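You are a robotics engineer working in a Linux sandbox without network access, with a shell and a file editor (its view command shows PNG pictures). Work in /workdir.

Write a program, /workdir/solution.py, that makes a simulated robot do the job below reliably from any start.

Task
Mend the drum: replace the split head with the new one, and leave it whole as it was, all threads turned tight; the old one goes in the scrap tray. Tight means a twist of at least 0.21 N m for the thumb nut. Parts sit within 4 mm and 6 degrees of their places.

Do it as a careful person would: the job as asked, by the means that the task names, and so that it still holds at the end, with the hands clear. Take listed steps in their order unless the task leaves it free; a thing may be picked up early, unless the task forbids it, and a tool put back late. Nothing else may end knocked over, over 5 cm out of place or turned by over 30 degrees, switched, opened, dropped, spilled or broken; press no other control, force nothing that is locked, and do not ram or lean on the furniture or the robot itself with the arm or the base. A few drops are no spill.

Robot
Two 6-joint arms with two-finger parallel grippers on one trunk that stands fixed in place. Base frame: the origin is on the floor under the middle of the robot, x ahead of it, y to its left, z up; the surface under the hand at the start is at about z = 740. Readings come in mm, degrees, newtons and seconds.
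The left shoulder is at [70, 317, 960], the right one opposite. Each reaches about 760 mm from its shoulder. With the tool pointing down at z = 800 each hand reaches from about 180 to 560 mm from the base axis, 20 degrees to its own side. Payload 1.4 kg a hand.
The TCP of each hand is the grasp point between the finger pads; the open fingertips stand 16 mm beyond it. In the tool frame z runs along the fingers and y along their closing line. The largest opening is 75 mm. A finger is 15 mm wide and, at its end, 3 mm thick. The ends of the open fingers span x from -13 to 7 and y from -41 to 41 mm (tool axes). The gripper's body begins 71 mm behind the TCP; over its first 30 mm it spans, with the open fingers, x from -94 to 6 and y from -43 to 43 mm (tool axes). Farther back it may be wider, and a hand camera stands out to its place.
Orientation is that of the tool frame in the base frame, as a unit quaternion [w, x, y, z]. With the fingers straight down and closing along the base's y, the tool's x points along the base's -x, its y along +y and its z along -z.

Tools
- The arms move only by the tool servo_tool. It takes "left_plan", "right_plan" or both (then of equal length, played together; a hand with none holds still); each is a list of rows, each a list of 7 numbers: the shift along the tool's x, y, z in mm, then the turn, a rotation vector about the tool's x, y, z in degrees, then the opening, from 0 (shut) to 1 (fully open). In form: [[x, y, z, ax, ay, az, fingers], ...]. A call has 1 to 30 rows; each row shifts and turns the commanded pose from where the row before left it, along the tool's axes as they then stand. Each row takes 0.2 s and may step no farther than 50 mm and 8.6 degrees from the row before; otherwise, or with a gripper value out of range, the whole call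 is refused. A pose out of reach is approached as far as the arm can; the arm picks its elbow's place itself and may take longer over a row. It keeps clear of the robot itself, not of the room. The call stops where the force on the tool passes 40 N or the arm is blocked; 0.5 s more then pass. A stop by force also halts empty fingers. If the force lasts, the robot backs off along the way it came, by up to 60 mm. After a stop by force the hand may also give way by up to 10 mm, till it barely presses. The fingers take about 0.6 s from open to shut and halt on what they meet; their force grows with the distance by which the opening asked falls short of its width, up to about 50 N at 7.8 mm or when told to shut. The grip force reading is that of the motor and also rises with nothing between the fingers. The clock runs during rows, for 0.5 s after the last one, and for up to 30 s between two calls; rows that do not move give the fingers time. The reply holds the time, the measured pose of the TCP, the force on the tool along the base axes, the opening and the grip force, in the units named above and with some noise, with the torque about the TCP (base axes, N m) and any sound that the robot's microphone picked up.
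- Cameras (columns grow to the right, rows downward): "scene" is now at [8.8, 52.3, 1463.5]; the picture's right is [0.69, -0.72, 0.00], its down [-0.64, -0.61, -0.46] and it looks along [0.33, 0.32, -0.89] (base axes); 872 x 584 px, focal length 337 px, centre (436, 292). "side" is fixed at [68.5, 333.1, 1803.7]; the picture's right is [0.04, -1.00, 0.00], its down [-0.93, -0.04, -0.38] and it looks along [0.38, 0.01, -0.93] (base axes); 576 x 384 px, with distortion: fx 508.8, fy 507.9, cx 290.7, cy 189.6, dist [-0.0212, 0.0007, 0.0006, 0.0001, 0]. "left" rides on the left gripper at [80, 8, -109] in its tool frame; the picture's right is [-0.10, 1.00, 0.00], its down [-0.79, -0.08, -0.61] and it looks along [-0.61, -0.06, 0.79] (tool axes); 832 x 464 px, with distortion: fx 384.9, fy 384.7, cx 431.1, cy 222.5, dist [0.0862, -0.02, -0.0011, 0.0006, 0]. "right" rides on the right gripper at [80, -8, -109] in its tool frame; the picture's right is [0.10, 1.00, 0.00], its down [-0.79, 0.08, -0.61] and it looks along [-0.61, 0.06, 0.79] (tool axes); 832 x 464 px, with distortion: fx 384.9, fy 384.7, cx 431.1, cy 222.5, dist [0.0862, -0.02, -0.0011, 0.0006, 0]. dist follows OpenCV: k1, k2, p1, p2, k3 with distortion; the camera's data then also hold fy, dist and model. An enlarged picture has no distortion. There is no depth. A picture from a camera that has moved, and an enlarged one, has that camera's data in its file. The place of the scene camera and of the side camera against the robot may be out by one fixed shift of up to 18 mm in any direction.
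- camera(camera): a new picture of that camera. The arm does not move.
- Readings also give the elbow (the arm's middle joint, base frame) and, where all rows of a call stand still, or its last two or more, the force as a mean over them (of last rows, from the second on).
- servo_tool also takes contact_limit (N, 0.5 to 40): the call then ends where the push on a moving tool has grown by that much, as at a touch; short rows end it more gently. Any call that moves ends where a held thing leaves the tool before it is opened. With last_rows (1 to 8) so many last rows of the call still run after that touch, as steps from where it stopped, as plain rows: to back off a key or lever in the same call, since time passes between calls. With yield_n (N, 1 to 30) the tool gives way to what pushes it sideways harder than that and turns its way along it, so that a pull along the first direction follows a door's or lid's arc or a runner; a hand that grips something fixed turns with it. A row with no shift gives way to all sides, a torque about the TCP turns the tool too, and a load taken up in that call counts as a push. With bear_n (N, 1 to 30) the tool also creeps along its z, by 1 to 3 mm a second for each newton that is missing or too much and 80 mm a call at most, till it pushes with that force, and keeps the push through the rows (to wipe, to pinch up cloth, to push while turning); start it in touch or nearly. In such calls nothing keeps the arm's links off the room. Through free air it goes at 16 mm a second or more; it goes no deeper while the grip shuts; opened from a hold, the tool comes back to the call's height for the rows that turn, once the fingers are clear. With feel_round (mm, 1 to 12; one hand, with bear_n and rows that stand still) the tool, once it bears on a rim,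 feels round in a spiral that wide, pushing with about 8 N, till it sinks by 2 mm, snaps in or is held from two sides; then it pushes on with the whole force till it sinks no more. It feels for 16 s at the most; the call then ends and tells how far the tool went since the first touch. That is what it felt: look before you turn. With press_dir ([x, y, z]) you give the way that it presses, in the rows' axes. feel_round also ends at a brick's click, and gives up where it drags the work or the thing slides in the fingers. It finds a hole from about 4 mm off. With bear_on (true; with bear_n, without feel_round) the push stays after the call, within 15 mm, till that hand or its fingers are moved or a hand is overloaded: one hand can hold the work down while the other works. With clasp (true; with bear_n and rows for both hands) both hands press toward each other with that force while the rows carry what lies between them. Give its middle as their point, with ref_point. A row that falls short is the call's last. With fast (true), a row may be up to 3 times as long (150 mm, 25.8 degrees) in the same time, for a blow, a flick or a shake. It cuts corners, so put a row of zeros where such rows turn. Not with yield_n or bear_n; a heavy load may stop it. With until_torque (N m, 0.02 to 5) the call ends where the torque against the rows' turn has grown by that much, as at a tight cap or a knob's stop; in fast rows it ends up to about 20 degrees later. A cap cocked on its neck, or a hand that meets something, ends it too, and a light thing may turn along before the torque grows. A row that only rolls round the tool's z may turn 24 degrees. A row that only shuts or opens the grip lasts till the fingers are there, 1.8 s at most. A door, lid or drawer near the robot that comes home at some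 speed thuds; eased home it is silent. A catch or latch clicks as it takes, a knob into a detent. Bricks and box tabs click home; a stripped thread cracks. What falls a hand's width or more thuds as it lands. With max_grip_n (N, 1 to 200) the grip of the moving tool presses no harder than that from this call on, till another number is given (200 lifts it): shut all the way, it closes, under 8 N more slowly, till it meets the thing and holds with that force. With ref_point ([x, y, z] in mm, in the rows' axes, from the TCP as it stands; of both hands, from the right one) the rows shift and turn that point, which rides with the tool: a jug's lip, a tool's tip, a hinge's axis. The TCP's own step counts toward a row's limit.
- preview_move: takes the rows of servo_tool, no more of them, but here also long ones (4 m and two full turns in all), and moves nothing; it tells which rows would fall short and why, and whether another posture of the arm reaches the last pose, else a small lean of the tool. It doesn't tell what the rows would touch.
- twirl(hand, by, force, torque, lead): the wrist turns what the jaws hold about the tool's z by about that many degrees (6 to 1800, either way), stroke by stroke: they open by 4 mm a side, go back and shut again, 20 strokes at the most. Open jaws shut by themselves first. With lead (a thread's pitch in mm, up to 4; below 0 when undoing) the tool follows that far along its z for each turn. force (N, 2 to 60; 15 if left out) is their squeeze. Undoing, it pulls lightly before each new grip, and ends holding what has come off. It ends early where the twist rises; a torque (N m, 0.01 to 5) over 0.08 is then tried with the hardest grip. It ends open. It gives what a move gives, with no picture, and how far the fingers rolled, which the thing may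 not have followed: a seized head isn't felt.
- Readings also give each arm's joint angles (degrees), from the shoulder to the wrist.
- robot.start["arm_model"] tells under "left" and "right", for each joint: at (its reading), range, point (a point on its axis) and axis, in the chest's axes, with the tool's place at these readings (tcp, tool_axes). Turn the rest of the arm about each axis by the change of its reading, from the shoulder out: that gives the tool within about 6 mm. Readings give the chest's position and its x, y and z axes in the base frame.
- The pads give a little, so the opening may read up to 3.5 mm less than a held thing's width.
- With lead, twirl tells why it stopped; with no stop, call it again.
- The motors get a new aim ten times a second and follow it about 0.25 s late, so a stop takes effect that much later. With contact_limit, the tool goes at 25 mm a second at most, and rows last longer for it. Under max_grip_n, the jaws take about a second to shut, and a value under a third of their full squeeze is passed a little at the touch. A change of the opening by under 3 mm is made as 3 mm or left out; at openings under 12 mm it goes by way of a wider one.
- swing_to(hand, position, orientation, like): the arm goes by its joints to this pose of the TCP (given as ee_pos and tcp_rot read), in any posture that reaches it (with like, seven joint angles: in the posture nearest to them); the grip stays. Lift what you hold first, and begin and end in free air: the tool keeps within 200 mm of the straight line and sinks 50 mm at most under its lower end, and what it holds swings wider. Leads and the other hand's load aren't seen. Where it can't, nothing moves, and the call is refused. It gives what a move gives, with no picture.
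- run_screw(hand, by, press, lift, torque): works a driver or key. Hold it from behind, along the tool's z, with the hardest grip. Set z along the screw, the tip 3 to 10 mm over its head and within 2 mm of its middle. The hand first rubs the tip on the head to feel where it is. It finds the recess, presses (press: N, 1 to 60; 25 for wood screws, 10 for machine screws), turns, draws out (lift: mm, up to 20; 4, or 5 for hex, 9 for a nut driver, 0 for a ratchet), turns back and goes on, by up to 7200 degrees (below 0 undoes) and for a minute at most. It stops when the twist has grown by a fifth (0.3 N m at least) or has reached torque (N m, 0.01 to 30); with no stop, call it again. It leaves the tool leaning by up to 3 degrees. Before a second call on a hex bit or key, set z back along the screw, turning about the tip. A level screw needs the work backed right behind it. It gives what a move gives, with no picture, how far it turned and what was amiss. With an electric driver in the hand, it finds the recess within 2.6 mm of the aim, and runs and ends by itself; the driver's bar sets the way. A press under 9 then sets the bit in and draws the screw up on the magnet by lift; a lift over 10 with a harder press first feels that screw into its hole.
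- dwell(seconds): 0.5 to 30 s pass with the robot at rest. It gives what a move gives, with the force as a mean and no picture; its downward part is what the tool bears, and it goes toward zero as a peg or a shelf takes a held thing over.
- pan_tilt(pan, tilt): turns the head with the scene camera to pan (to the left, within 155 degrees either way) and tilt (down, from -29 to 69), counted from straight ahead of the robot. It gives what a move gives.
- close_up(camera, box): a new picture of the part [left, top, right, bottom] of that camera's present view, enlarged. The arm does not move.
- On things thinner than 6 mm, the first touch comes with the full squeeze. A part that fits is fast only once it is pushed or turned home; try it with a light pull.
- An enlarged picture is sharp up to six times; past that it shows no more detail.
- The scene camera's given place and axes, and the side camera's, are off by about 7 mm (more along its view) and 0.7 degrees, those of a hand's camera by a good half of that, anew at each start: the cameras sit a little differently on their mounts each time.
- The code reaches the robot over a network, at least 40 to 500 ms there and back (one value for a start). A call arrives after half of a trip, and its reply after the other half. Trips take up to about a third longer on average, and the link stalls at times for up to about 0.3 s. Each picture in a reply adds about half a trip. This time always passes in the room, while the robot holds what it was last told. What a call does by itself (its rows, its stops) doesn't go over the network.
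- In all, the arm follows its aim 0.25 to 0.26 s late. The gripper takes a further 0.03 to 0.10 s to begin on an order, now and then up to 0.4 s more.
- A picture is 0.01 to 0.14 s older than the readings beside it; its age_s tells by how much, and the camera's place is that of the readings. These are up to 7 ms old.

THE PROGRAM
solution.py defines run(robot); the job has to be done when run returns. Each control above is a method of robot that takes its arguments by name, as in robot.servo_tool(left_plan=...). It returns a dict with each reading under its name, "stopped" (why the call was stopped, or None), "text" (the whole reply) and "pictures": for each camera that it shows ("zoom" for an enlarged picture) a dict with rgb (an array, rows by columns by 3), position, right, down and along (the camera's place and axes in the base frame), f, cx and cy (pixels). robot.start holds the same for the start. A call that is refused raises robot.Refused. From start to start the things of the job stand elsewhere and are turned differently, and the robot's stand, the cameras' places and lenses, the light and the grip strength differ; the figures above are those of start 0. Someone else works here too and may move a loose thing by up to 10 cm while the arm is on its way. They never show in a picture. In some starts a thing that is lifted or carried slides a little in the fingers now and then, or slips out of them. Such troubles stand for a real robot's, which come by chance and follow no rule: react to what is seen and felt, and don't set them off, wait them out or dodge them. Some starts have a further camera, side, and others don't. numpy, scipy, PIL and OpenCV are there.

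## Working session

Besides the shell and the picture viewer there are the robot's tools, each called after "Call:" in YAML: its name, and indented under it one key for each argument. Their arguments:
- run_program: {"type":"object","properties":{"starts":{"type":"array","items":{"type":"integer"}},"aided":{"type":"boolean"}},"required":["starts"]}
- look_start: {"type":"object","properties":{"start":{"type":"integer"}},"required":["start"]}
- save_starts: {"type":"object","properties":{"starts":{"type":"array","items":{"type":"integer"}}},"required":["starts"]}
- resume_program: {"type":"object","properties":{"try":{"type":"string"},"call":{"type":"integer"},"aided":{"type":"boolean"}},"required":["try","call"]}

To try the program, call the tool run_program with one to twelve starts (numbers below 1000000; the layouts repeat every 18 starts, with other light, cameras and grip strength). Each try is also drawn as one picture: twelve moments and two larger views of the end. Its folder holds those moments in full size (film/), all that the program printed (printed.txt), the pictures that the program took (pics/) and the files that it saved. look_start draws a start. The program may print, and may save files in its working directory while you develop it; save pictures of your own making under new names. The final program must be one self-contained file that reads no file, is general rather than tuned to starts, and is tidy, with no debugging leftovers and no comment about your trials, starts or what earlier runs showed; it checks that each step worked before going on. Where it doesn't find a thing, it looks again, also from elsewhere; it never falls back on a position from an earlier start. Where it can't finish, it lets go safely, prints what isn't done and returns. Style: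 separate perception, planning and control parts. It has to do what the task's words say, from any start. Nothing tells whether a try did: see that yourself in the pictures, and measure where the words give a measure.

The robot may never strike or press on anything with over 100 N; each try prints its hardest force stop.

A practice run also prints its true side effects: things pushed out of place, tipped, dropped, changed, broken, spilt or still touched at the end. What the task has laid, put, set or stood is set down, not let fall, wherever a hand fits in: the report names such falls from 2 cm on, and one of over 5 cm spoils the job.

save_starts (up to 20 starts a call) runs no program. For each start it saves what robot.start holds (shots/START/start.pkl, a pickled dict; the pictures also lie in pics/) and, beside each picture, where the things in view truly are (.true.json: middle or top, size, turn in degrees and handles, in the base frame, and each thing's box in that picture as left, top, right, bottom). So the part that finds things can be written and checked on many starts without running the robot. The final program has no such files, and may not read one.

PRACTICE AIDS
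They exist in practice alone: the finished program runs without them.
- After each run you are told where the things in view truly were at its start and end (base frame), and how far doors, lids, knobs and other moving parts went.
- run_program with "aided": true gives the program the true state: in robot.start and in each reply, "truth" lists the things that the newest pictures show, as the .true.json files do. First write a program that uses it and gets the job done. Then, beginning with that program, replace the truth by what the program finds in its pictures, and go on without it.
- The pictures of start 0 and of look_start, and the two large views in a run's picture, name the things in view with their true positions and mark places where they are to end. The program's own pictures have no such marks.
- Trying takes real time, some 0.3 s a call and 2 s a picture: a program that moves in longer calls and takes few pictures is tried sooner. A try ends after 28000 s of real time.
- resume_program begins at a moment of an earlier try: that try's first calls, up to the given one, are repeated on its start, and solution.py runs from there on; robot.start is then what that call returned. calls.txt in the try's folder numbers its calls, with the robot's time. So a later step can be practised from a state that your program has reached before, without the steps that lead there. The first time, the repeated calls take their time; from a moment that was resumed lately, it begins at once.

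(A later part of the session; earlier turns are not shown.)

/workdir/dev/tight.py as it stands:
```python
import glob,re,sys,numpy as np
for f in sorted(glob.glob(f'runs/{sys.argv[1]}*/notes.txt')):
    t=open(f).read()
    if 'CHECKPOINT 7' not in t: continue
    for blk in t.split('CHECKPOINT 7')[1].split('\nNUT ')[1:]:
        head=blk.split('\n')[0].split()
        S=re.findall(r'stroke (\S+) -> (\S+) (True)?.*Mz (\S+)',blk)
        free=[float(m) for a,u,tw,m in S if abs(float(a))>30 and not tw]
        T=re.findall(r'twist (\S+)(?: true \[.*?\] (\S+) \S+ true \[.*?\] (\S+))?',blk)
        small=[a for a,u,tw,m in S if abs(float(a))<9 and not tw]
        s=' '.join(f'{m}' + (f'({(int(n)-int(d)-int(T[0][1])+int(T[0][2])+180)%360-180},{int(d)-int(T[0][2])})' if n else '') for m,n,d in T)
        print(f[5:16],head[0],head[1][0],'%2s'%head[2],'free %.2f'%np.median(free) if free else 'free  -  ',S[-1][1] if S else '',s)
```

```bash
cd /workdir && cat src/75_hoop.py src/80_heads.py src/60_eyes.py
```

```text
# ======================================================================================
# The job: the hoop
# ======================================================================================

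class HoopWork:
    """Carries the hoop by a pinch on its wall."""

    def __init__(self, crew, side):
        self.crew, self.world, self.eyes = crew, crew.world, crew.eyes
        self.arm = crew.take_arm(side)

    def enter(self, grip):
        """Bring the open fingers round the hoop's wall, however it lies; returns the hoop's pose."""
        arm, world = self.arm, self.world
        arm.travel(arm.joints(world.pose("hoop") @ shift(z=35) @ grip), HOOP_CLEAR)
        self.eyes.confirm(arm, "drum" if "hoop" in world.fitted else "hoop")
        arm.settle(world.pose("hoop") @ grip, 6, free=True)
        return world.pose("hoop")

    def take(self, grip):
        """Pinch the hoop and lift it clear of the rods."""
        arm, world, hoop = self.arm, self.world, self.enter(grip)
        arm.hold("hoop", shift(y=arm.miss(hoop @ grip)[1]) @ inv(arm.tool) @ hoop)
        world.remove("hoop")
        rise = 38
        if flat_distance(hoop[:3, 3], world.place("drum")[:3, 3]) < 2 * ROD_CIRCLE:
            rise = max(rise, TABLE + ROD_TOP + 35 - apply(hoop, HOOP.rim)[:, 2].min())
            world.touch()
        arm.hoist(rise, 4, opening=0, free=True)
        self.eyes.check_load(arm)

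    def let_go(self):
        self.arm.relax()
        self.arm.unload()
        self.arm.glide(shift(z=40) @ self.arm.tool, step=10, opening=HOOP_CLEAR)

    def slide_home(self, grip):
        """Slide the finished drum by its hoop toward the place from which it has crept."""
        arm, world = self.arm, self.world
        self.enter(grip)
        arm.grip(0)
        goal = world.place("home") @ inv(world.place("drum")) @ arm.tool
        moved = inv(arm.tool) @ world.place("drum")
        arm.glide(goal, step=3)
        note('SLIDE miss', arm.miss(goal), arm.force)  #DBG
        world.estimator.put("drum", arm.tool @ moved)
        world.touch()
        self.let_go()

    def set_down(self, spot):
        arm = self.arm
        arm.travel(arm.joints(shift(z=25) @ spot @ inv(arm.load_pose)))
        self.eyes.check_load(arm)
        if not arm.lower(spot @ inv(arm.load_pose)):
            raise Mishap("the hoop did not meet the table")
        self.world.stand("hoop", levelled(arm.tool @ arm.load_pose, TABLE))
        self.let_go()
        self.eyes.confirm(arm, "hoop")

    def offset(self, quarter):
        """The held hoop's pose in the drum's frame."""
        return inv(self.world.place("drum") @ quarter) @ self.arm.tool @ self.arm.load_pose

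    def measure(self, quarter):
        """Where each hole of the held hoop is against the foot of its rod."""
        arm = self.arm
        if arm.width < 1 or not self.eyes.sight(arm):
            self.eyes.check_load(arm)
            self.eyes.look(arm, "drum")
        return np.array([(self.offset(quarter) @ rod_pose(i) - rod_pose(i))[:3, 3] for i in range(4)])

    def put_on(self, quarter):
        """Thread the four ears over the rods."""
        arm, world, lead = self.arm, self.world, np.eye(4)

        def goal(height):
            return world.place("drum", height) @ quarter @ lead @ inv(arm.load_pose)

        self.eyes.look(self.eyes.scene, "drum")
        arm.travel(arm.joints(goal(ROD_TOP + 25)))
        self.eyes.check_load(arm)
        self.measure(quarter)
        for attempt in range(12):
            arm.glide(goal(ROD_TOP + 8), step=3)
            miss = self.offset(quarter)
            holes = self.measure(quarter)
            note('HOVER', attempt, holes.ravel(), 'miss', miss[:2, 3], round(heading(miss[:, 0]), 1))  #DBG
            if np.linalg.norm(holes[:, :2], axis=1).max() < 1.6 + 0.15 * attempt:
                arm.glide(goal(ROD_TOP - 3), step=2)
                arm.wind(goal(ROD_TOP - 3), ROD_TOP - HOOP_SEAT + 1, 1.5 + 0.1 * attempt, 2)
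                world.touch()
                holes = self.measure(quarter)
                note('DOWN', attempt, holes.ravel(), arm.force)  #DBG
                if holes[:, 2].max() < ROD_TOP - 8 and holes[:, 2].mean() < HOOP_SEAT + 5:
                    world.fitted["hoop"] = SEATS["hoop"]
                    self.let_go()
                    return
            lead = lead @ upright(-0.7 * miss[0, 3], -0.7 * miss[1, 3], 0, -0.7 * heading(miss[:, 0]))
            arm.glide(goal(ROD_TOP + 25), step=6)
        raise Mishap("the hoop does not go over the rods")


# ======================================================================================
# The job: the heads
# ======================================================================================

class HeadWork:
    """Carries a head by its edge, with the hand coming from the side."""

    def __init__(self, crew, name, source, target):
        self.world, self.eyes, self.name = crew.world, crew.eyes, name
        if crew.load:
            roll = 90 if crew.arm.load_pose[1, 2] * tool_turn(0, 90, 90)[2, 1] > 0 else -90
            self.taking = self.leaving = plan_side_grip(self.world, crew.arm.reach.holding(), roll, target)[1]
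        else:
            _, self.taking, self.leaving = plan_head_move(self.world, crew.reaches, source, target)
        if self.leaving is None:
            raise Mishap(f"no arm can carry the {name} from the {source} to the {target}")
        fresh = self.leaving.side not in crew.calibrated
        self.arm = crew.take_arm(self.leaving.side)
        if fresh and not crew.load:
            _, *grips = plan_head_move(self.world, [self.arm.reach], source, target)
            self.taking, self.leaving = grips if grips[1] else (self.taking, self.leaving)
        note('HEAD', source, self.taking.side, self.taking.roll, self.taking.azimuth, self.taking.pitch, self.leaving.azimuth, self.leaving.pitch, 't', self.arm.reply['t'])  #DBG

    def enter(self, name, level, depth):
        """Bring the open fingers round the head's edge; returns where that edge is."""
        arm, grip = self.arm, self.taking

        def edge():
            return grip.edge(self.world.place(name, level)[:3, 3])
        arm.travel(arm.joints(grip.pose(edge() + 25 * UP, -25, HEAD_CLEAR)), HEAD_CLEAR)
        self.eyes.confirm(arm, name)
        arm.glide(grip.pose(edge() - 4 * UP, -20, HEAD_CLEAR), step=6, free=True)
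        self.eyes.look(arm, name, doubts=Eyes.DOUBTS[:2])
        T = grip.pose(edge() - 4 * UP, depth, HEAD_CLEAR)
        arm.glide(T, step=4)
        note('   enter miss', arm.miss(T), arm.force)  #DBG
        if np.linalg.norm(arm.miss(T)) > 9:
            raise Mishap(f"the fingers did not get round the {self.name}")
        return edge()

    def lift(self, depth, rise, drift=(0, 0, 0)):
        """Close on the head, which then lies flat between the pads, and raise it."""
        arm, flat = self.arm, SideGrip(self.arm.name, self.taking.roll, 0, 0)
        arm.grip(0)
        by_ring = arm.width < HEAD_HEIGHT - 5
        arm.hold(self.name, inv(flat.pose(flat.edge(np.zeros(3)), *((5, arm.width + 1) if by_ring else (depth, HEAD_HEIGHT)))))
        self.world.remove(self.name)
        arm.hoist(rise, 6, drift, free=True)
        self.eyes.check_load(arm)

    def tilted(self, edge, lever, more=0.0):
        """Where the near edge is once the head, hinged so far ahead of it, lies along the fingers."""
        tilt = np.radians(self.taking.pitch + more)
        return edge + lever * (np.sin(tilt) * UP + (1 - np.cos(tilt)) * self.taking.ahead)

    def take_from_shell(self):
        """Tilt the head up on the lower finger until it lies along the fingers, and only then close them."""
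        arm, grip = self.arm, self.taking
        edge = self.enter("drum", HEAD_SEAT, SHALLOW - 1)
        self.world.touch()
        arm.glide(grip.pose(edge + 20 * UP, SHALLOW, HEAD_CLEAR), step=4)
        arm.glide(grip.pose(self.tilted(edge, HEAD_RADIUS + SHELL_RADIUS, 1), SHALLOW + 5, HEAD_HEIGHT), step=4)
        self.lift(SHALLOW + 3, 40, 3 * grip.ahead)

    def take_from_rest(self):
        arm, world, grip = self.arm, self.world, self.taking
        q = plan_view(arm.reach, arm.mount, world.place(self.name, 40)[:3, 3], 0, 280, 40)
        if q is not None:
            arm.travel(q, Arm.FULL_WIDTH)
            self.eyes.confirm(arm, self.name)
        edge = self.enter(self.name, NEW_HEAD_LEVEL, DEEP)
        arm.glide(grip.pose(self.tilted(edge, 125), DEEP, HEAD_HEIGHT), step=4)
        world.stand("rest", world.place(self.name))
        self.lift(DEEP, 45)

    def open(self):
        """Let the held head down on the lower finger."""
        self.arm.unload()
        self.arm.grip(24)
        self.arm.grip(HEAD_CLEAR)

    def leave_in_tray(self):
        """Stand the far edge on the tray's floor, then lower the near edge on the lower finger."""
        arm, world, grip = self.arm, self.world, self.leaving

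        def touching():
            T = grip.pose(tray_edge(world, grip), SHALLOW, HEAD_HEIGHT)
            return shift(z=TABLE + TRAY_FLOOR - apply(T @ arm.load_pose, HEAD.rim)[:, 2].min()) @ T
        self.eyes.look(self.eyes.scene, "tray")
        arm.travel(arm.joints(shift(z=35) @ touching()))
        self.eyes.check_load(arm)
        self.eyes.confirm(arm, "tray")
        arm.glide(shift(z=-5) @ touching(), step=5)
        edge, rises = tray_edge(world, grip), np.arange(10.0, 30, 3)
        self.open()
        free = arm.reach.ease([grip.pose(edge + rise * UP, SHALLOW, HEAD_CLEAR) for rise in rises], HEAD_CLEAR) > 3
        rise = rises[np.argmax(free)] if free.any() else rises[-1]
        world.stand(self.name, shift(*(edge + HEAD_RADIUS * grip.ahead)), (8, 8, 1))
        arm.glide(grip.pose(edge + rise * UP, SHALLOW, HEAD_CLEAR), step=5)
        arm.glide(grip.pose(edge + (rise + 4) * UP, -12, HEAD_CLEAR), step=4)
        arm.glide(grip.pose(edge + 70 * UP, -12, HEAD_CLEAR), step=10)

    def lay_on_shell(self):
        """Hook the far side of the collar over the shell, then let the near side down on the lower finger."""
        arm, world, grip = self.arm, self.world, self.leaving

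        def hooking(beyond, above):
            """The tool pose that has the collar's far lip so far beyond and above the shell's far rim."""
            lying = grip.turn @ arm.load_pose
            lip = apply(lying, SHELL_RADIUS * unit((grip.ahead @ lying[:3, :3]) * [1, 1, 0]))
            return shift(*(world.place("drum", SHELL_TOP + above)[:3, 3] + (SHELL_RADIUS + beyond) * grip.ahead - lip)) @ grip.turn
        self.eyes.look(self.eyes.scene, "drum")
        arm.travel(arm.joints(hooking(4, 35)))
        for above in (10, -10):
            self.eyes.check_load(arm)
            self.eyes.look(arm, "drum", doubts=Eyes.DOUBTS[:2])
            self.eyes.sight(arm)
            arm.glide(hooking(4, above), step=4)
        arm.glide(hooking(-5, -13), step=2)
        world.touch()
        world.fitted[self.name] = SEATS[self.name]
        edge, across = grip.edge(world.place("drum", HEAD_SEAT)[:3, 3]), np.cross(UP, grip.ahead)
        edge += across * ((hooking(0, 0)[:3, 3] - edge) @ across)
        self.open()
        for rise, depth, step in ((SHELL_TOP - HEAD_SEAT + 6, 5, 4), (-3, 3, 3), (-3, -20, 5), (30, -25, 10)):
            arm.glide(grip.pose(edge + rise * UP, depth, HEAD_CLEAR), step=step)


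def nudge_head(crew, name, T):
    """Push a head that lies askew on the shell, with the pose T in the drum's frame, toward its seat."""
    world = crew.world
    side, (high, clear, centred) = needed(plan_nudge(world, crew.reaches, crew.arm.name, T), f"no finger can push the {name} over")
    world.fitted[name] = T
    arm = crew.take_arm(side)
    arm.travel(arm.joints(world.place("drum") @ high), 0)
    crew.eyes.confirm(arm, "drum")
    arm.settle(world.place("drum") @ clear, 8, free=True)
    arm.glide(world.place("drum") @ centred, step=2)
    note('NUDGE', side, untwist(T), 'miss', arm.miss(world.place("drum") @ centred), arm.force)  #DBG
    world.touch()
    world.fitted[name] = SEATS[name]
    for stop in (clear, high):
        arm.glide(world.place("drum") @ stop, step=8)


# ======================================================================================
# Perception in action: the cameras keep the world up to date
# ======================================================================================

class Eyes:
    """Takes pictures with the scene camera or a hand's camera, the viewer, and measures things in them."""

    DOUBTS = ((0.4, 0.2, 0.2), (6, 5, 0.27), (40, 15, 0.3))     # a thing's move in mm and degrees; support needed
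    ROD_DOUBTS = ((0, 0, 0.3), (2, 5, 0.42), (3, 18, 0.42))     # the same for the drum's turn, which only its rods show
    LOOSE = np.array([1.5, 1.5, 0.3, 0.2, 0.2, 0.7])            # play of the head and the hoop on the shell
    SLIP = {NUT: ((3, 0.8, 3, 2.5, 4, 0.1), PINCH), HOOP: ((3, 0.5, 2, 2, 3, 1.5), PINCH),
            HEAD: ((3, 0.7, 3, 4, 0.1, 2), TIPS)}               # how a held part may shift, and about which point

    def __init__(self, world, scene, arms):
        self.world, self.estimator, self.scene, self.arms = world, world.estimator, scene, arms

    def view(self, viewer, centre=None, radius=0.0):
        """A picture without the robot's own parts, enlarged round a ball if one is given."""
        box = None
        if centre is not None:
            if viewer is self.scene:
                viewer.face(centre)
            box = viewer.lens.box_round(apply(inv(self.estimator.camera(viewer)), centre), radius)
        pic = viewer.picture(box)
        for arm in self.arms if viewer is self.scene else ():
            centres, radii = arm.reach.bulk(arm.q)
            pic.block_balls(apply(inv(self.estimator.camera(viewer)), centres), radii)
        return pic

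    def view_of(self, viewer, name, margin=25.0):
        shape = SHAPES[name]
        if viewer is not self.scene:
            return self.view(viewer)
        return self.view(viewer, middle_of(shape, self.world.pose(name)), shape.radius + margin)

    def _in_the_way(self, viewer, name):
        """(shape, pose in the camera's frame) of what may hide a thing."""
        back, world = inv(self.estimator.camera(viewer)), self.world
        others = [(SHAPES[arm.load], back @ arm.tool @ arm.load_pose) for arm in self.arms if arm.load not in (None, name)]
        return others + [(drum_shape(world.fitted), back @ world.place("drum"))] * (name != "drum")

    def _hide_other_knobs(self, viewer, pic, name):
        world, back = self.world, inv(self.estimator.camera(viewer))
        knobs = [apply(back @ world.pose(other), (NUT_HEIGHT - 7) * UP) for other in NUTS
                 if other != name and (other in world.fitted or other in world.standing)]
        pic.block_balls(knobs, np.full(len(knobs), KNOB_RADIUS + 4))

    def _measure(self, viewer, pic, name, shape, noise, doubts):
        """Fit a level thing, allowing for ever larger moves until it is found well, and take the result in."""
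        estimator, level = self.estimator, self.world.pose(name)[2, 3] - TABLE
        others, before = self._in_the_way(viewer, name), estimator.P
        best, after = None, before
        for mm, degrees, least in doubts:
            estimator.P = before.copy()
            estimator.doubt(name, mm, degrees)
            fit = locate(pic, shape, *estimator.expect(viewer, name, level, noise), others)
            seen(self, viewer, name, pic, shape, fit, others, mm, level, noise)  #DBG
            if fit.holds(least) and fit.found > 12 + mm + 1.5 * degrees and (best is None or fit.merit > 1.15 * best.merit):
                best, after = fit, estimator.P
            if best and best.support > 0.36:
                break
        estimator.P = after
        if best:
            estimator.observe(viewer, name, level, noise, best)
        return best is not None

    def _measure_toppled(self, viewer, pic, name):
        shape, T, camera = SHAPES[name], self.world.pose(name), self.estimator.camera(viewer)
        middle = shift(*middle_of(shape, T))
        centred, others = Group([(shape, inv(middle) @ T)]), self._in_the_way(viewer, name)
        fit = locate(pic, centred, inv(camera) @ middle, np.diag(np.square([6, 6, 3 + shape.radius / 20, 5, 5, 7])), others)
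        T = camera @ fit.T @ inv(middle) @ T
        fallen(name, pic, fit, T, camera, others)  #DBG
        return self._accept(name, fit, T, shape.likely)

    def _accept(self, name, fit, T, least):
        good = fit.holds(least) and fit.count > (50 if name in NUTS else 140) and self.world.vacant(name, middle_of(SHAPES[name], T))
        if good:
            self.world.lay(name, T)
        return good

    def _measure_drum(self, viewer, pic, doubts):
        """First as a whole, then by its rods and nuts alone. A drum that has moved untouched has a new home."""
        world, before = self.world, self.world.astray()
        if not self._measure(viewer, pic, "drum", drum_shape(world.fitted), viewer.NOISE + self.LOOSE, doubts):
            return False
        if flat_distance(before[:3, 3], world.astray()[:3, 3]) > 20:
            pic = self.view_of(viewer, "drum")
            self._measure(viewer, pic, "drum", drum_shape(world.fitted), viewer.NOISE + self.LOOSE, ((10, 15, 0.3),))
        self._measure(viewer, pic, "drum", drum_shape(world.fitted, muted=(HEAD, HOOP)), viewer.NOISE, self.ROD_DOUBTS)
        if not world.touched and flat_distance(before[:3, 3], world.astray()[:3, 3]) > 20:
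            self.estimator.mark("home", "drum")
        world.touched = False
        return True

    def look(self, viewer, name, pic=None, doubts=DOUBTS):
        """Measure where a thing stands; returns whether it was seen. A part that may topple must fit well."""
        pic = pic or self.view_of(viewer, name)
        if name == "drum":
            return self._measure_drum(viewer, pic, doubts)
        if name in NUTS:
            self._hide_other_knobs(viewer, pic, name)
        if self.world.toppled(name):
            return self._measure_toppled(viewer, pic, name)
        if name in AS_FOUND:
            doubts = [(mm, degrees, SHAPES[name].likely) for mm, degrees, _ in doubts[:2]]
        return self._measure(viewer, pic, name, SHAPES[name], viewer.NOISE, doubts)

    def search(self, viewer, name, near, radius):
        """Find a part that may lie in any way within a radius of a point; returns whether it was seen."""
        shape, world = SHAPES[name], self.world
        for radius in (radius, 25):
            pic = self.view(viewer, near, max(radius + shape.radius + 15, 75 * (viewer is not self.scene)))
            self._hide_other_knobs(viewer, pic, name)
            camera, others = self.estimator.camera(viewer), self._in_the_way(viewer, name)
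            search = FallenSearch(pic, camera, shape, world.ground, lambda middle: world.vacant(name, middle), others)
            fit, T = search.best(near, radius)
            fallen(name, pic, fit, T, camera, others)  #DBG
            if not fit.holds(0.2):
                break
            near = middle_of(shape, T)
        return self._accept(name, fit, T, shape.sure)

    def confirm(self, arm, name):
        """Measure a thing that the hand has come to; it must still be about where it was."""
        before = inv(arm.tool) @ self.world.pose(name)
        if not (self.look(arm, name) or (name in NUTS and self.look(self.scene, name))):
            if name in AS_FOUND:
                self.world.lose(name, self.world.pose(name))
            raise Mishap(f"the {name} is not seen where it was")
        if flat_distance((arm.tool @ before)[:3, 3], self.world.pose(name)[:3, 3]) > 20:
            raise Mishap(f"the {name} has moved")

    def check_load(self, arm, pic=None):
        """Measure how the held part sits between the fingers; it must still be there."""
        shape, (sigma, pivot) = SHAPES[arm.load], self.SLIP[SHAPES[arm.load]]
        if not arm.gripping:
            raise Mishap(f"the {arm.load} is not between the fingers")
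        if pic is None:
            pic = self.view(arm, middle_of(NUT, arm.tool @ arm.load_pose), 52) if shape is NUT else self.view(arm)
        centred = Group([(shape, shift(*-pivot) @ arm.load_pose)])
        fit = locate_held(pic, centred, inv(arm.mount) @ shift(*pivot), sigma)
        held(self, arm, pic, centred, fit, pivot)  #DBG
        if fit.holds(0.33):
            arm.hold(arm.load, arm.mount @ fit.T @ shift(*-pivot) @ arm.load_pose)

    def sight(self, arm):
        """Measure the held part against the drum in one picture from the scene camera; returns whether it could."""
        pic = self.view(self.scene, self.world.place("drum", 75)[:3, 3], 135)
        self.look(self.scene, "drum", pic, self.DOUBTS[:2])
        camera = self.estimator.camera(self.scene)
        guess, others = inv(camera) @ arm.tool @ arm.load_pose, self._in_the_way(self.scene, arm.load)
        fit = locate_held(pic, SHAPES[arm.load], guess, (4, 4, 2, 2, 2, 2), others)
        sighted(self, arm, pic, guess, fit, others)  #DBG
        if fit.holds(0.3):
            arm.hold(arm.load, inv(arm.tool) @ camera @ fit.T)
        return fit.holds(0.3)

    def rod_tip(self, arm, i):
        """Where the tip of a rod is, from a picture that also shows the nut which the hand holds over it."""
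        tip = self.world.rod(i, ROD_TOP)
        pic = self.view(arm, tip + 28 * UP, 42)
        self.check_load(arm, pic)
        guess, others = inv(arm.camera) @ shift(*tip), [(NUT, inv(arm.mount) @ arm.load_pose)]
        fit = locate(pic, ROD_TIP, guess, np.diag(np.square([2, 2, 0.3, 1.5, 1.5, 0.1])), others)
        note('   tip', Logged.count, 'sup %.2f n %d' % (fit.support, fit.count), (arm.camera @ fit.T)[:3, 3] - tip)  #DBG
        overlay('t', pic, ROD_TIP, fit.T, others)  #DBG
        return (arm.camera @ fit.T)[:3, 3] if fit.holds(0.5) else tip

    def fitted_pose(self, viewer, name):
        """The pose in the drum's frame of a part that should sit on the drum; None if it is not seen there."""
        world = self.world
        pic = self.view_of(viewer, "drum")
        self.look(viewer, "drum", pic)
        drum = inv(self.estimator.camera(viewer)) @ world.place("drum")
        others = [(drum_shape({other: T for other, T in world.fitted.items() if other != name}), drum)]
        fit = locate_held(pic, SHAPES[name], drum @ world.fitted.get(name, SEATS[name]), (5, 5, 4, 3, 3, 1.5), others)
        note(' fitted', name, Logged.count, 'sup %.2f n %d' % (fit.support, fit.count), untwist(inv(drum @ SEATS[name]) @ fit.T))  #DBG
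        overlay('f', pic, SHAPES[name], fit.T, others)  #DBG
        return inv(drum) @ fit.T if fit.holds(0.3) else None
```

```bash
cd /workdir && cat src/30_estimate.py src/27_fallen.py && cat dev/lib4.py && cat dev/ck.py && cat /tmp/sub.py; cat dev/mockall.sh
```

```text
# ======================================================================================
# Perception: where the hands and the things truly are
# ======================================================================================

class Estimator:
    """Kalman filter over the errors of the arms and of the scene camera, and the places (x, y, yaw) of things that
    stand level. An arm's errors: joint offsets, a shift and turn of its base, of its hand, and the joints' play."""

    JOINTS, BASE, HAND, PLAY, SIZE = slice(0, 6), slice(6, 12), slice(12, 18), slice(18, 24), 24
    PLAY_SIZE = np.array([0.1, 0.04, 0.04, 0.08, 0.08, 0.08])
    PRIOR = np.r_[1.5, 1.5, 1.5, 4, 4, 3, 6, 6, 6, 1.2, 1.2, 1, 4, 4, 4, 1.5, 1.5, 2, PLAY_SIZE]

    def __init__(self):
        self.x, self.P = np.zeros(0), np.zeros((0, 0))
        self.slots, self.kin = {}, {}
        self._slot("scene", np.zeros(9), (10, 10, 10, 5, 5, 7, 0.7, 0.7, 0.7))

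    def _slot(self, name, value, sigma):
        if name not in self.slots:
            self.slots[name] = np.arange(len(self.x), len(self.x) + len(value))
            self.x, self.P = np.pad(self.x, (0, len(value))), np.pad(self.P, (0, len(value)))
        i = self.slots[name]
        self.x[i], self.P[i], self.P[:, i] = value, 0, 0
        self.P[i, i] = np.square(sigma)

    def add_arm(self, side, kin):
        """The errors are large in angle but leave the fingertips near their read place, which ties them together."""
        self.kin[side] = kin
        self._slot(side, np.zeros(self.SIZE), self.PRIOR)
        q, i = np.array([0, 25, -10, 70, 0, 0.0]), self.slots[side]
        H = self._jacobian(lambda x: self.tool(side, q, x), self.x, i)[:3]
        gain = self.P @ H.T @ np.linalg.inv(H @ self.P @ H.T + 10 ** 2 * np.eye(3))
        self.P -= gain @ H @ self.P

    def put(self, name, T, sigma=(10, 10, 5)):
        self._slot(name, [T[0, 3], T[1, 3], heading(T[:, 0])], sigma)

    def mark(self, name, thing):
        """Remember where a thing is now, so that later corrections of the whole scene move the mark too."""
        self._slot(name, self.x[self.slots[thing]], np.zeros(3))
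        i, j = self.slots[name], self.slots[thing]
        self.P[i] = self.P[j]
        self.P[:, i] = self.P[:, j]

    def doubt(self, name, mm, degrees):
        i = self.slots[name]
        self.P[i, i] += np.square([mm, mm, degrees])

    def place(self, name, height=0.0, x=None):
        px, py, yaw = (self.x if x is None else x)[self.slots[name]]
        return upright(px, py, TABLE + height, yaw)

    def _errors(self, side, x=None):
        e = (self.x if x is None else x)[self.slots[side]]
        at = shift(*self.kin[side].base)
        return e[self.JOINTS] + e[self.PLAY], at @ twist(e[self.BASE]) @ inv(at), twist(e[self.HAND])

    def tool(self, side, q, x=None):
        """True tool pose at read joint values."""
        offsets, base, hand = self._errors(side, x)
        return base @ self.kin[side].forward(q + offsets) @ hand

    def joints(self, side, T):
        """Read joint values that put the tool truly at T."""
        offsets, base, hand = self._errors(side)
        return self.kin[side].inverse(inv(base) @ T @ inv(hand)) - offsets

    def arm_moved(self, side, change):
        """The play in a joint is forgotten as the joint moves, and the other errors drift a little."""
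        i = self.slots[side]
        keep = np.exp(-np.abs(change) / 3.0)
        play = i[self.PLAY]
        self.x[play] *= keep
        self.P[play] *= keep[:, None]
        self.P[:, play] *= keep
        self.P[play, play] += self.PLAY_SIZE ** 2 * (1 - keep ** 2)
        self.P[i[self.JOINTS], i[self.JOINTS]] += 0.02 ** 2 * min(np.abs(change).max() / 45, 1)

    @staticmethod
    def _jacobian(function, x, indices):
        H, back = np.zeros((6, len(x))), inv(function(x))
        for i in indices:
            step = x.copy()
            step[i] += 0.01
            D = back @ function(step)
            H[:, i] = np.r_[D[:3, 3], np.degrees([D[2, 1], D[0, 2], D[1, 0]])] / 0.01
        return H

    def camera(self, viewer, x=None):
        """True pose of a hand's camera or of the scene camera."""
        if viewer.name in self.kin:
            return self.tool(viewer.name, viewer.q, x) @ viewer.mount
        e = (self.x if x is None else x)[self.slots[viewer.name]]
        return shift(*e[:3]) @ viewer.given @ twist(e[3:])

    def _view(self, viewer, name, height):
        def seen(x):
            return inv(self.camera(viewer, x)) @ self.place(name, height, x)
        return seen, np.r_[self.slots[viewer.name], self.slots[name]]

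    def expect(self, viewer, name, height, noise):
        """Pose and covariance of a thing in the frame of a camera; noise is that of the single picture."""
        seen, indices = self._view(viewer, name, height)
        H = self._jacobian(seen, self.x, indices)
        return seen(self.x), H @ self.P @ H.T + np.diag(np.square(noise))

    def observe(self, viewer, name, height, noise, fit):
        """Take in a fit that was made with expect's result as its prior."""
        seen, indices = self._view(viewer, name, height)
        x = self.x
        for _ in range(3):
            H = self._jacobian(seen, x, indices)
            precision = np.linalg.inv(H @ self.P @ H.T + np.diag(np.square(noise)))
            gain = self.P @ H.T @ precision
            x = self.x + gain @ (untwist(inv(seen(x)) @ fit.T) + H @ (x - self.x))
        self.x = x
        self.P = self.P - gain @ H @ self.P + gain @ np.linalg.inv(fit.info + precision) @ gain.T
        self.P = (self.P + self.P.T) / 2


# ======================================================================================
# Perception: parts that have fallen or been moved
# ======================================================================================

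class FallenSearch:
    """Searches one picture for a part that may lie in any way, on any of a few levels.
    ground(point) is the level at a point, and vacant(point) tells whether the part can have its middle there."""

    LEVELS = (2.0, NEW_HEAD_LEVEL, HEAD_SEAT + 14)

    def __init__(self, pic, camera, shape, ground, vacant, others):
        self.pic, self.camera, self.shape = pic, camera, shape
        self.ground, self.vacant, self.others = ground, vacant, others
        self.attitudes = [rested(shape, turn(z=360 * k / count) @ turn(y=tilt) @ shift(z=-shape.height / 2), 0)
                          for tilt, count in shape.tilts.items() for k in range(count)]

    def guesses(self, near, radius):
        """(score, pose) for each attitude where its edges match best within a radius of a point, the best first."""
        eye, back, out = self.camera[:3, 3], inv(self.camera), []
        scale = self.pic.f[0] / np.linalg.norm(near - eye)
        cell = int(np.clip(max(2.5 * scale, radius * scale / 40), 2, 8))
        for attitude, level in itertools.product(self.attitudes, self.LEVELS):
            height = TABLE + level + middle_of(self.shape, attitude)[2]
            at = eye + (near - eye) * (height - eye[2]) / (near[2] - eye[2])
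            if level > 5 and max(self.ground(at + radius * s * direction(a)) for a in range(0, 360, 30) for s in (0, 0.5, 1)) < level - 8:
                continue
            T = shift(at[0], at[1], TABLE + level) @ attitude
            for score, count, S in best_shifts(self.pic, self.shape, back @ T, radius * scale, cell, ()):
                ray = middle_of(self.shape, self.camera @ S) - eye
                middle = eye + ray * (height - eye[2]) / ray[2]
                if ray[2] < 0 and (level < 5 or abs(self.ground(middle) - level) < 8) and self.vacant(middle):
                    out.append((score - 0.2 * count, shift(*(middle - at)) @ T))
        return sorted(out, key=lambda guess: -guess[0])

    def refined(self, T, reaches):
        """(fit, pose); the part may turn about its middle, and rise by a small share of its size."""
        middle = shift(*middle_of(self.shape, T))
        prior, tipping = inv(self.camera) @ middle, 2 if abs(T[2, 2]) > 0.999 else 8
        sigma = [10, 10, 3 + self.shape.radius / 8, tipping, tipping, 10]
        fit = refine(self.pic, Group([(self.shape, inv(middle) @ T)]), prior, prior, np.diag(1 / np.square(sigma)),
                     reaches, self.others)
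        return fit, self.camera @ fit.T @ inv(middle) @ T

    def best(self, near, radius):
        """The best (fit, pose) within a radius of a point."""
        def strongest(fits):
            return max(fits, key=lambda pair: pair[0].evidence, default=(Fit(np.eye(4)), np.eye(4)))

        places = []
        for _, T in self.guesses(near, radius):
            middle = middle_of(self.shape, T)
            if len(places) < 3 and all(np.linalg.norm(middle - place) > 30 for place in places):
                places.append(middle)
        _, T = strongest([self.refined(T, (10, 7, 5, 3, 3)) for place in places for _, T in self.guesses(place, 25)[:12]])
        _, T = strongest([self.refined(T @ turn(z=spin), (8, 5, 3, 3)) for spin in self.shape.spins])
        return strongest([self.refined(shift(*(k * self.shape.radius / 6 * unit(T[:3, 3] - self.camera[:3, 3]))) @ T, (6, 4, 3, 3))
                          for k in (0, -1, 1, -2, 2)])


# ---- development only
import pickle as _pickle, time as _time, traceback as _tb, copyreg as _copyreg
np.set_printoptions(precision=2, suppress=True, linewidth=220)
LOG=[]; _notes=open('notes.txt','w'); SPENT={}
def note(*a): print(*a,file=_notes,flush=True)
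def trace(): note('MISHAP #',Logged.count,' < '.join(f'{f.name}' for f in _tb.extract_tb(__import__('sys').exc_info()[2])[:0:-1]),'|',__import__('sys').exc_info()[1])
class Logged:
    count=0; truth=None; time=0
    def __init__(self, robot):
        self._r=robot; self.start=robot.start; self.Refused=robot.Refused; self.t0=_time.time(); Logged.truth=robot.start.get('truth')
        LOG.append(('start',{}, self._strip(robot.start)))
    def _strip(self,r):
        o={k:v for k,v in r.items() if k!='pictures'}
        o['pictures']={c:{a:b for a,b in p.items() if a!='rgb'} for c,p in r.get('pictures',{}).items()}
        return o
    def __getattr__(self,name):
        f=getattr(self._r,name)
        def g(**kw):
            t=_time.time(); r=f(**kw); Logged.count+=1; s=SPENT.setdefault(name,[0,0]); s[0]+=1; s[1]+=_time.time()-t
            LOG.append((name,kw,self._strip(r))); Logged.time=r.get('t',Logged.time)
            Logged.truth=r.get('truth',Logged.truth)
            extra=[l for l in r['text'].split('\n') if not l.startswith(('left_','right_','t:','chest','head pan','left joints','right joints'))]
            if name not in ('camera','close_up') and (extra or r.get('stopped')): note('   #',Logged.count,name,str(extra or r.get('stopped'))[:150])
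            return r
        return g
def draw(pic,shape,T,others=(),img=None,col=None):
    if img is None: img=np.ascontiguousarray(pic.rgb[...,::-1]).copy()
    rows,px,n,s=visible_edges(pic,shape,T,others)
    cols=[(0,0,255),(0,255,0),(255,0,0),(255,0,255),(255,255,0),(0,160,255)]
    for r,p in zip(rows,px):
        cv2.circle(img,tuple(np.rint(p*16).astype(int)),12,col or cols[int(r[9])%6],-1,cv2.LINE_AA,4)
    return img
def overlay(tag,pic,shape,T,others=()): cv2.imwrite(f'o{Logged.count:04d}{tag}.jpg',draw(pic,shape,T,others),[1,70])
TRUE={'drum':'small drum shell','hoop':'drum hoop','tray':'scrap tray','old head':'split head',**dict.fromkeys(NUTS,'thumb nut')}
def truth_of(name,near=None):
    t=Logged.truth
    if t is None: return ''
    ts=[x for x in (t['things'] if isinstance(t,dict) else t) if x['name']==TRUE.get(name,name) and 'centre' in x]
    if not ts: return ''
    x=min(ts,key=lambda n:flat_distance(n['centre'],near)) if near is not None else ts[0]
    return 'true %s %d %d'%([int(v) for v in x['centre']],x['yaw'],x['tilt'])
def tr(work): return truth_of(work.name,work.arm.tool[:3,3])+' '+truth_of('drum')
def seen(eyes,viewer,name,pic,shape,fit,others,mm,level,noise):
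    W=eyes.world; P=W.place(name); guess=inv(W.estimator.camera(viewer))@W.place(name,level); d=untwist(inv(guess)@fit.T)
    core=name=='drum' and mm in (0,2,3)
    note('  core' if core else ' look '+name,viewer.name[0],mm,'#',Logged.count,'sup %.2f n %d sur %.0f'%(fit.support,fit.count,fit.surprise),'d',d[[0,1,2,5]].round(1),*(() if core else ('est',P[:2,3].round(1),'%.1f'%heading(P[:,0]),truth_of(name,P[:3,3]))))
    if not core and (mm>1 or fit.support<0.36 or viewer.name=='scene' or name!='drum' or Logged.count%4==0): overlay('' if mm<1 else '_%d'%mm,pic,shape,fit.T,others)
def held(eyes,arm,pic,centred,fit,pivot):
    T=arm.mount@fit.T@shift(*-pivot)@arm.load_pose; c=apply(arm.tool@T,[0,0,SHAPES[arm.load].height/2])
    note(' held',arm.load,'#',Logged.count,'sup %.2f n %d'%(fit.support,fit.count),'moved',untwist(shift(*-pivot)@T@inv(arm.load_pose)@shift(*pivot)).round(1),'tilt %.1f'%tilt_of(arm.tool@T),'w',arm.width,'est',c.round(1),truth_of(arm.load,c))
    overlay('h',pic,centred,fit.T)
def fallen(name,pic,fit,T,camera,others):
    c=middle_of(SHAPES[name],T)
    note(' fallen',name,'#',Logged.count,'sup %.2f n %d sur %.0f'%(fit.support,fit.count,fit.surprise),'est',c.round(1),'tilt %.0f toward %.0f'%(tilt_of(T),heading(T[:,2])),truth_of(name,c))
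    overlay('x',pic,SHAPES[name],inv(camera)@T,others)
def sighted(eyes,arm,pic,guess,fit,others):
    W=eyes.world; T=inv(W.place('drum'))@W.estimator.camera(eyes.scene)@fit.T; c=(W.place('drum')@T)[:3,3]-W.place('drum')[:3,3]
    note(' sight',arm.load,'#',Logged.count,'sup %.2f n %d'%(fit.support,fit.count),'moved',untwist(inv(guess)@fit.T).round(1),'rel',c.round(1),'yaw %.1f tilt %.1f'%(heading(T[:,0]),tilt_of(T)),truth_of(arm.load),truth_of('drum'))
    overlay('s',pic,SHAPES[arm.load],fit.T,others)
def checkpoint(job,name=None):
    name=name or str(10-len(job.steps))
    class P(_pickle.Pickler):
        def persistent_id(self,o):
            if isinstance(o,Logged): return 'robot'
            if isinstance(o,type) and globals().get(o.__name__) is o and o.__module__==Crew.__module__: return 'C:'+o.__name__
        def reducer_override(self,o):
            if isinstance(o,Picture): return (_copyreg._reconstructor,(type(o),object,None),{k:v for k,v in o.__dict__.items() if k not in ('rgb','tone','blocked')})
            if type(o).__module__==Crew.__module__ and not isinstance(o,type): return (_copyreg._reconstructor,(type(o),object,None),{k:({a:b for a,b in v.items() if a!='pictures'} if k=='reply' else v) for k,v in o.__dict__.items()})
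            return NotImplemented
    with open(f'ck_{name}.pkl','wb') as f: P(f).dump((Logged.count,job.crew,job.tightened,len(job.steps)))
    note('CHECKPOINT',name,Logged.count,job.steps[0][0],'t',Logged.time,'real %.0f'%(_time.time()-job.crew.robot.t0))
def restore(robot,path):
    class U(_pickle.Unpickler):
        def persistent_load(self,i): return robot if i=='robot' else globals()[i[2:]]
    Logged.count,crew,tight,left=U(open(path,'rb')).load()
    global Crew
    C=Crew; Crew=lambda r: crew
    try: job=Job(robot)
    finally: Crew=C
    job.tightened=tight if isinstance(tight,list) else [0]*4; left+=isinstance(tight,set); job.steps=job.steps[len(job.steps)-left:]
    return job
def run(robot):
    robot=Logged(robot)
    try: main(robot)
    except BaseException:
        note(_tb.format_exc()); raise
    finally: _pickle.dump(LOG,open('log.pkl','wb')); note('END t',Logged.time,'real %.0f cpu %.0f'%(_time.time()-robot.t0,_time.process_time()),{k:(a,round(b)) for k,(a,b) in SPENT.items()})
def main(robot): Job(robot).do()
# offline access to a checkpoint: crew=load(path)
exec(open('/workdir/dev/off.py').read())
import pickle as _pickle
def load(path):
    class U(_pickle.Unpickler):
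        def persistent_load(self,i): return None if i=='robot' else globals()[i[2:]]
    return U(open(path,'rb')).load()[1]
def sub(path,a,b):
    path='/workdir/'+path; s=open(path).read(); assert s.count(a)==1,(path,a,s.count(a)); open(path,'w').write(s.replace(a,b))
def cut(path,a,b,new):
    """replace from a up to (not including) b; b=None: to the end"""
    path='/workdir/'+path; s=open(path).read(); assert s.count(a)==1,(path,a,s.count(a)); i=s.index(a); j=len(s) if b is None else s.index(b,i+1)
    open(path,'w').write(s[:i]+new+s[j:])
cd /workdir; export OMP_NUM_THREADS=1 OPENBLAS_NUM_THREADS=1; (python3 dev/mock.py 0 2 4 6 8 10 13 15 17 > /tmp/a.txt &  python3 dev/mock.py 1 3 5 7 9 12 14 16 > /tmp/b.txt; wait); cat /tmp/a.txt /tmp/b.txt | cut -c1-1000
```

```bash
cd /workdir && python3 dev/tight.py 025 2>&1 | cut -c1-220 | head -70
```

```text
025_start36 0 l  0 free 0.07 0.03 0.31(0,0) 0.37(-3,0) 0.35(-5,0) 0.36(-8,0) 0.38(-10,0) 0.4(-12,0) 0.33(-13,0) 0.36(-15,0)
025_start36 2 l  0 free 0.15 0.33 0.41(0,0) 0.57(-1,0)
025_start36 1 l  0 free 0.09 0.13 0.41(0,0) 0.37(-1,0) 0.38(-2,0) 0.43(-4,0) 0.45(-6,0) 0.47(-9,0)
025_start36 3 l  0 free 0.07 0.17 0.31(0,0) 0.37(-3,0) 0.43(-7,0) 0.45(-10,0) 0.48(-11,-1)
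025_start36 0 l  0 free  -   0.00 0.47(0,0)
025_start36 2 l  0 free  -   0.00 0.59(0,0)
025_start36 1 l  0 free  -   0.00 0.4(0,0)
025_start36 3 l  0 free  -   0.00 0.38(0,0) 0.45(-3,0) 0.52(-5,0)
025_start38 3 r 24 free 0.07 0.00 0.12(0,0) 0.19(-4,0) 0.25(-8,0) 0.3(-11,0) 0.3(-14,0) 0.4(-17,0) 0.41(-20,0) 0.53(-22,0)
025_start38 1 l  0 free 0.11 0.30 0.67(0,0)
025_start38 0 l 36 free 0.09 0.18 0.23(0,0) 0.28(-3,0) 0.31(-7,0) 0.34(-10,0) 0.37(-13,0) 0.5(-16,0)
025_start38 2 l  0 free 0.08 0.18 0.27(0,0) 0.26(-4,0) 0.29(-7,0) 0.46(-10,0)
025_start38 0 l 36 free  -   0.00 0.4(0,0) 0.49(-4,0)
025_start38 2 l  0 free  -   0.00 0.34(0,0) 0.36(-2,-2)
025_start38 1 l  8 free  -   0.00 0.6(0,0)
025_start38 3 r 24 free  -   0.00 0.6(0,0)
025_start39 1 l  0 free 0.08 0.00 0.4(0,0) 0.33(-2,0) 0.38(-3,0) 0.34(-4,-1) 0.33(-6,-1) 0.32(-6,-2)
025_start39 3 r 36 free 0.14 0.41 0.61(0,0)
025_start39 0 l  0 free 0.07 0.18 0.27(0,0) 0.38(-3,0) 0.38(-5,0) 0.38(-7,0) 0.35(-10,0) 0.43(-12,0) 0.46(-13,0)
025_start39 2 r  0 free 0.04 0.19 0.38(0,0) 0.38(-3,0) 0.43(-6,0) 0.46(-8,-1)
025_start39 2 r  0 free  -   0.00 0.43(0,0) 0.41(-2,-1)
025_start39 0 l  0 free  -   0.00 0.43(0,0) 0.39(-4,0) 0.42(-6,-1) 0.44(-8,-2)
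025_start39 1 l  0 free  -   0.00 0.44(0,0) 0.49(0,-3)
025_start39 3 r 36 free  -   0.00 0.72(0,0)
025_start44 3 r  0 free 0.08 0.02 0.32(0,0) 0.36(-3,0) 0.38(-6,0) 0.37(-9,0) 0.35(-11,0) 0.36(-14,0) 0.37(-16,0) 0.38(-18,-1)
025_start44 1 l  0 free 0.15 0.34 0.6(0,0)
025_start44 0 l 36 free 0.05 0.16 0.24(0,0) 0.29(-3,0) 0.26(-6,0) 0.31(-9,0) 0.36(-12,0) 0.38(-16,0) 0.39(-18,0) 0.45(-21,0)
025_start44 2 l  0 free 0.09 0.06 0.41(0,0) 0.52(-1,0)
025_start44 0 l 36 free  -   0.00 0.29(0,0) 0.39(-4,0) 0.36(-8,0) 0.44(-10,0) 0.36(-10,0) 0.39(-11,0) 0.75(-12,0)
025_start44 2 l  0 free  -   0.00 0.37(0,0) 0.49(0,0)
025_start44 1 l  0 free  -   0.00 0.53(0,0)
025_start44 3 r  0 free  -   0.00 0.52(0,0)
025_start47 3 r  0 free 0.10 0.02 0.33(0,0) 0.33(-3,0) 0.34(-6,0) 0.44(-9,0) 0.43(-11,-1) 0.5(-13,-1)
025_start47 1 l  0 free 0.13 0.34 0.65(0,0)
025_start47 0 l 36 free 0.07 0.63 0.25(0,0) 0.38(-4,0) 0.38(-7,0) 0.19(-12,0) 0.11(-15,0)
025_start47 0 l 36 free 0.11 0.17 0.25(0,0) 0.3(-3,0) 0.26(-6,0) 0.27(-9,0) 0.31(-12,0) 0.34(-14,0) 0.36(-17,0) 0.4(-19,0)
025_start47 2 l  0 free 0.05 0.16 0.26(0,0) 0.24(-3,0) 0.25(-7,0) 0.33(-10,0) 0.34(-13,0) 0.37(-16,0) 0.47(-18,0)
025_start47 0 l 36 free  -   0.00 0.24(0,0) 0.34(-4,0) 0.37(-8,-1) 0.39(-12,-1) 0.53(-15,-1)
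025_start47 2 l  0 free  -   0.00 0.36(0,0) 0.39(-2,-1)
025_start47 1 l  0 free  -   0.00 0.55(0,0)
025_start47 3 r  0 free  -   0.00 0.6(0,0)
025_start55 3 r  0 free 0.06 0.02 0.34(0,0) 0.33(-2,-1) 0.35(-5,-1) 0.38(-8,-1) 0.42(-10,-2)
025_start55 1 l  0 free 0.15 0.35 0.13(0,0) 0.14(-4,0) 0.53(-65,1)
025_start55 0 l 36 free 0.10 0.18 0.25(0,0) 0.29(-4,0) 0.37(-7,0) 0.39(-10,0) 0.41(-14,0) 0.44(-16,0) 0.5(-19,0)
025_start55 2 l  0 free 0.07 0.13 0.52(0,0)
025_start55 0 l 36 free  -   0.00 0.29(0,0) 0.39(-5,0) 0.32(-7,-2)
025_start55 2 l  0 free  -   0.00 0.5(0,0)
025_start55 1 l  0 free  -   0.00 0.58(0,0)
025_start55 3 r  0 free  -   0.00 0.51(0,0)
025_start58 0 r 30 free 0.08 0.03 0.23(0,0) 0.23(-3,0) 0.22(-6,0) 0.31(-9,0) 0.33(-12,0) 0.3(-14,0) 0.32(-16,0) 0.4(-18,0)
025_start58 2 l  0 free 0.13 0.35 0.68(0,0)
025_start58 1 l  0 free 0.08 0.14 0.3(0,0) 0.29(-3,0) 0.34(-6,0) 0.35(-9,0) 0.34(-11,0) 0.31(-12,0) 0.31(-12,0) 0.3(-13,0)
025_start58 3 r  0 free 0.07 0.15 0.29(0,0) 0.28(-1,0) 0.27(-2,0) 0.35(-3,0) 0.38(-6,0) 0.36(-8,0) 0.38(-10,0) 0.46(-12,0)
025_start58 0 r 30 free  -   0.00 0.51(0,0)
025_start58 2 l  0 free  -   0.00 0.76(0,0)
025_start58 1 l  0 free  -   0.00 0.27(0,0) 0.28(-1,0) 0.27(-1,0) 0.35(-1,0) 0.38(-3,0) 0.43(-5,0) 0.33(-6,0) 0.38(-6,0)
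025_start58 3 r  0 free  -   0.00 0.35(0,0) 0.36(-2,0) 0.37(-3,0) 0.45(-5,0) 0.46(-8,0)
025_start59 0 r  8 free 0.05 0.05 0.31(0,0) 0.35(-3,0) 0.36(-5,0) 0.38(-7,0) 0.41(-9,0) 0.42(-11,0) 0.4(-12,0) 0.48(-14,0)
025_start59 2 l  0 free 0.14 0.33 0.58(0,0)
025_start59 1 l  0 free 0.10 0.16 0.3(0,0) 0.33(-3,0) 0.35(-6,0) 0.38(-10,0) 0.39(-12,0) 0.39(-15,0) 0.51(-18,0)
025_start59 3 r  0 free 0.05 0.17 0.36(0,0) 0.35(-3,0) 0.37(-7,0) 0.39(-10,0) 0.43(-12,0) 0.46(-15,0)
025_start59 0 r  8 free  -   0.00 0.42(0,0) 0.58(-1,0)
025_start59 2 l  0 free  -   0.00 0.42(0,0) 0.59(-1,0)
025_start59 1 l  0 free  -   0.00 0.42(0,0) 0.41(-2,-1)
025_start59 3 r  0 free  -   0.00 0.45(0,0) 0.46(-2,0)
025_start63 3 r  0 free 0.09 0.04 0.27(0,0) 0.32(-3,0) 0.34(-6,0) 0.29(-8,0) 0.36(-10,0) 0.38(-12,0) 0.4(-15,0) 0.36(-17,0)
025_start63 1 l  0 free 0.15 0.35 0.64(0,0)
025_start63 0 l 36 free 0.10 0.21 0.25(0,0) 0.28(-3,0) 0.27(-7,0) 0.34(-10,0) 0.38(-13,0) 0.38(-16,0) 0.46(-19,0)
025_start63 2 l  0 free 0.08 0.12 0.4(0,0) 0.46(-1,0)
025_start63 0 l 36 free  -   0.00 0.3(0,0) 0.33(-2,0) 0.34(-3,0) 0.24(-4,0) 0.32(-4,0) 0.39(-5,0) 0.41(-9,0) 0.54(-12,0)
```

```bash
cd /workdir && grep -n "^NUT\|CHECKPOINT\|MISHAP\|END\|astray" runs/025_start69/notes.txt | cut -c1-200; tail -60 runs/025_start69/notes.txt | cut -c1-260 | head -44; ls runs/025_start69/*.pkl
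```

```text
2:CHECKPOINT 0 0 find the parts t 0 real 0
18:CHECKPOINT 1 20 take the thumb nuts off t 28.6 real 50
50:NUT 0 left 36 -103 37 t 74.8
105:MISHAP # 102 play < swing < regrip < take_off < remove_nuts | a pose is beyond the left arm's reach
149:END t 206.4 real 485 cpu 36 {'swing_to': (11, 32), 'servo_tool': (62, 330), 'pan_tilt': (6, 17), 'camera': (21, 32), 'close_up': (4, 6)}
   settle miss [-3.28  5.63 -4.09] lead [-0.77  0.37 -1.04]
   settle miss [ 1.83 -2.11  4.64] lead [ 0.22 -1.32  0.19]
   settle miss [ 7.17 -3.28  6.96] lead [-0.33 -0.69 -1.2 ]
   settle miss [-3.76  1.76 -6.41] lead [-2.48  0.29 -3.29]
   settle miss [-0.2  -0.91  2.11] lead [-1.35 -0.23 -1.37]
   stroke 140.2 -> 2.73  homing [-2.88  1.24] end miss [ 4.36  2.94 -1.44] w 28.0 Mz -0.05 F [-6.8  7.7  0. ]
 look drum l 0.4 # 93 sup 0.44 n 534 sur 9 d [ 3.4  3.2  0.8 -2.6] est [421.5   4. ] -2.6 true [422, 12, 783] -140 0
  core l 0 # 93 sup 0.55 n 200 sur 3 d [ 1.   0.4 -0.1 -0.8]
   settle miss [-4.34  3.37 -1.63] lead [-1.29  0.04 -2.  ]
   settle miss [ 2.84 -1.05  1.96] lead [ 0.01 -0.97 -1.51]
   stroke 140.1 -> 3.11  homing [-4.2   2.16] end miss [ 2.8   6.09 -0.03] w 27.7 Mz -0.08 F [-8.   9.1  0.1]
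 look drum l 0.4 # 99 sup 0.40 n 520 sur 3 d [3.5 1.5 0.6 0.1] est [424.3   6.2] -5.1 true [422, 12, 783] -140 0
  core l 0 # 99 sup 0.58 n 207 sur 1 d [ 0.6 -0.5 -0.1 -0.1]
   settle miss [ 1.3  -1.44  0.06] lead [-0.84 -0.66 -2.1 ]
   stroke 139.5 -> 3.50  homing [-5.43  2.3 ] end miss [ 4.28  5.42 -0.71] w 28.0 Mz -0.07 F [-7.7  8.6 -0.3]
MISHAP # 102 play < swing < regrip < take_off < remove_nuts | a pose is beyond the left arm's reach
Traceback (most recent call last):
  File "solution.py", line 3216, in run
    try: main(robot)
         ~~~~^^^^^^^
  File "solution.py", line 3233, in main
    job.do()
    ~~~~~~^^
  File "solution.py", line 3119, in do
    self.persist(self.steps[0][1])
    ~~~~~~~~~~~~^^^^^^^^^^^^^^^^^^
  File "solution.py", line 3092, in persist
    self.crew.recover()
    ~~~~~~~~~~~~~~~~~^^
  File "solution.py", line 2368, in recover
    self.find("drum")
    ~~~~~~~~~^^^^^^^^
  File "solution.py", line 2332, in find
    return any(self.eyes.look(viewer, name, self.eyes.view_of(viewer, name, margin))
  File "solution.py", line 2333, in <genexpr>
    for viewer in self.viewers(self.world.place(name, 40)[:3, 3])
                  ~~~~~~~~~~~~^^^^^^^^^^^^^^^^^^^^^^^^^^^^^^^^^^^
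  File "solution.py", line 2321, in viewers
    self.park(self.arm)
    ~~~~~~~~~^^^^^^^^^^
  File "solution.py", line 2238, in park
    arm.travel(goal, rest=0)
runs/025_start69/ck_0.pkl
runs/025_start69/ck_1.pkl
runs/025_start69/log.pkl
```

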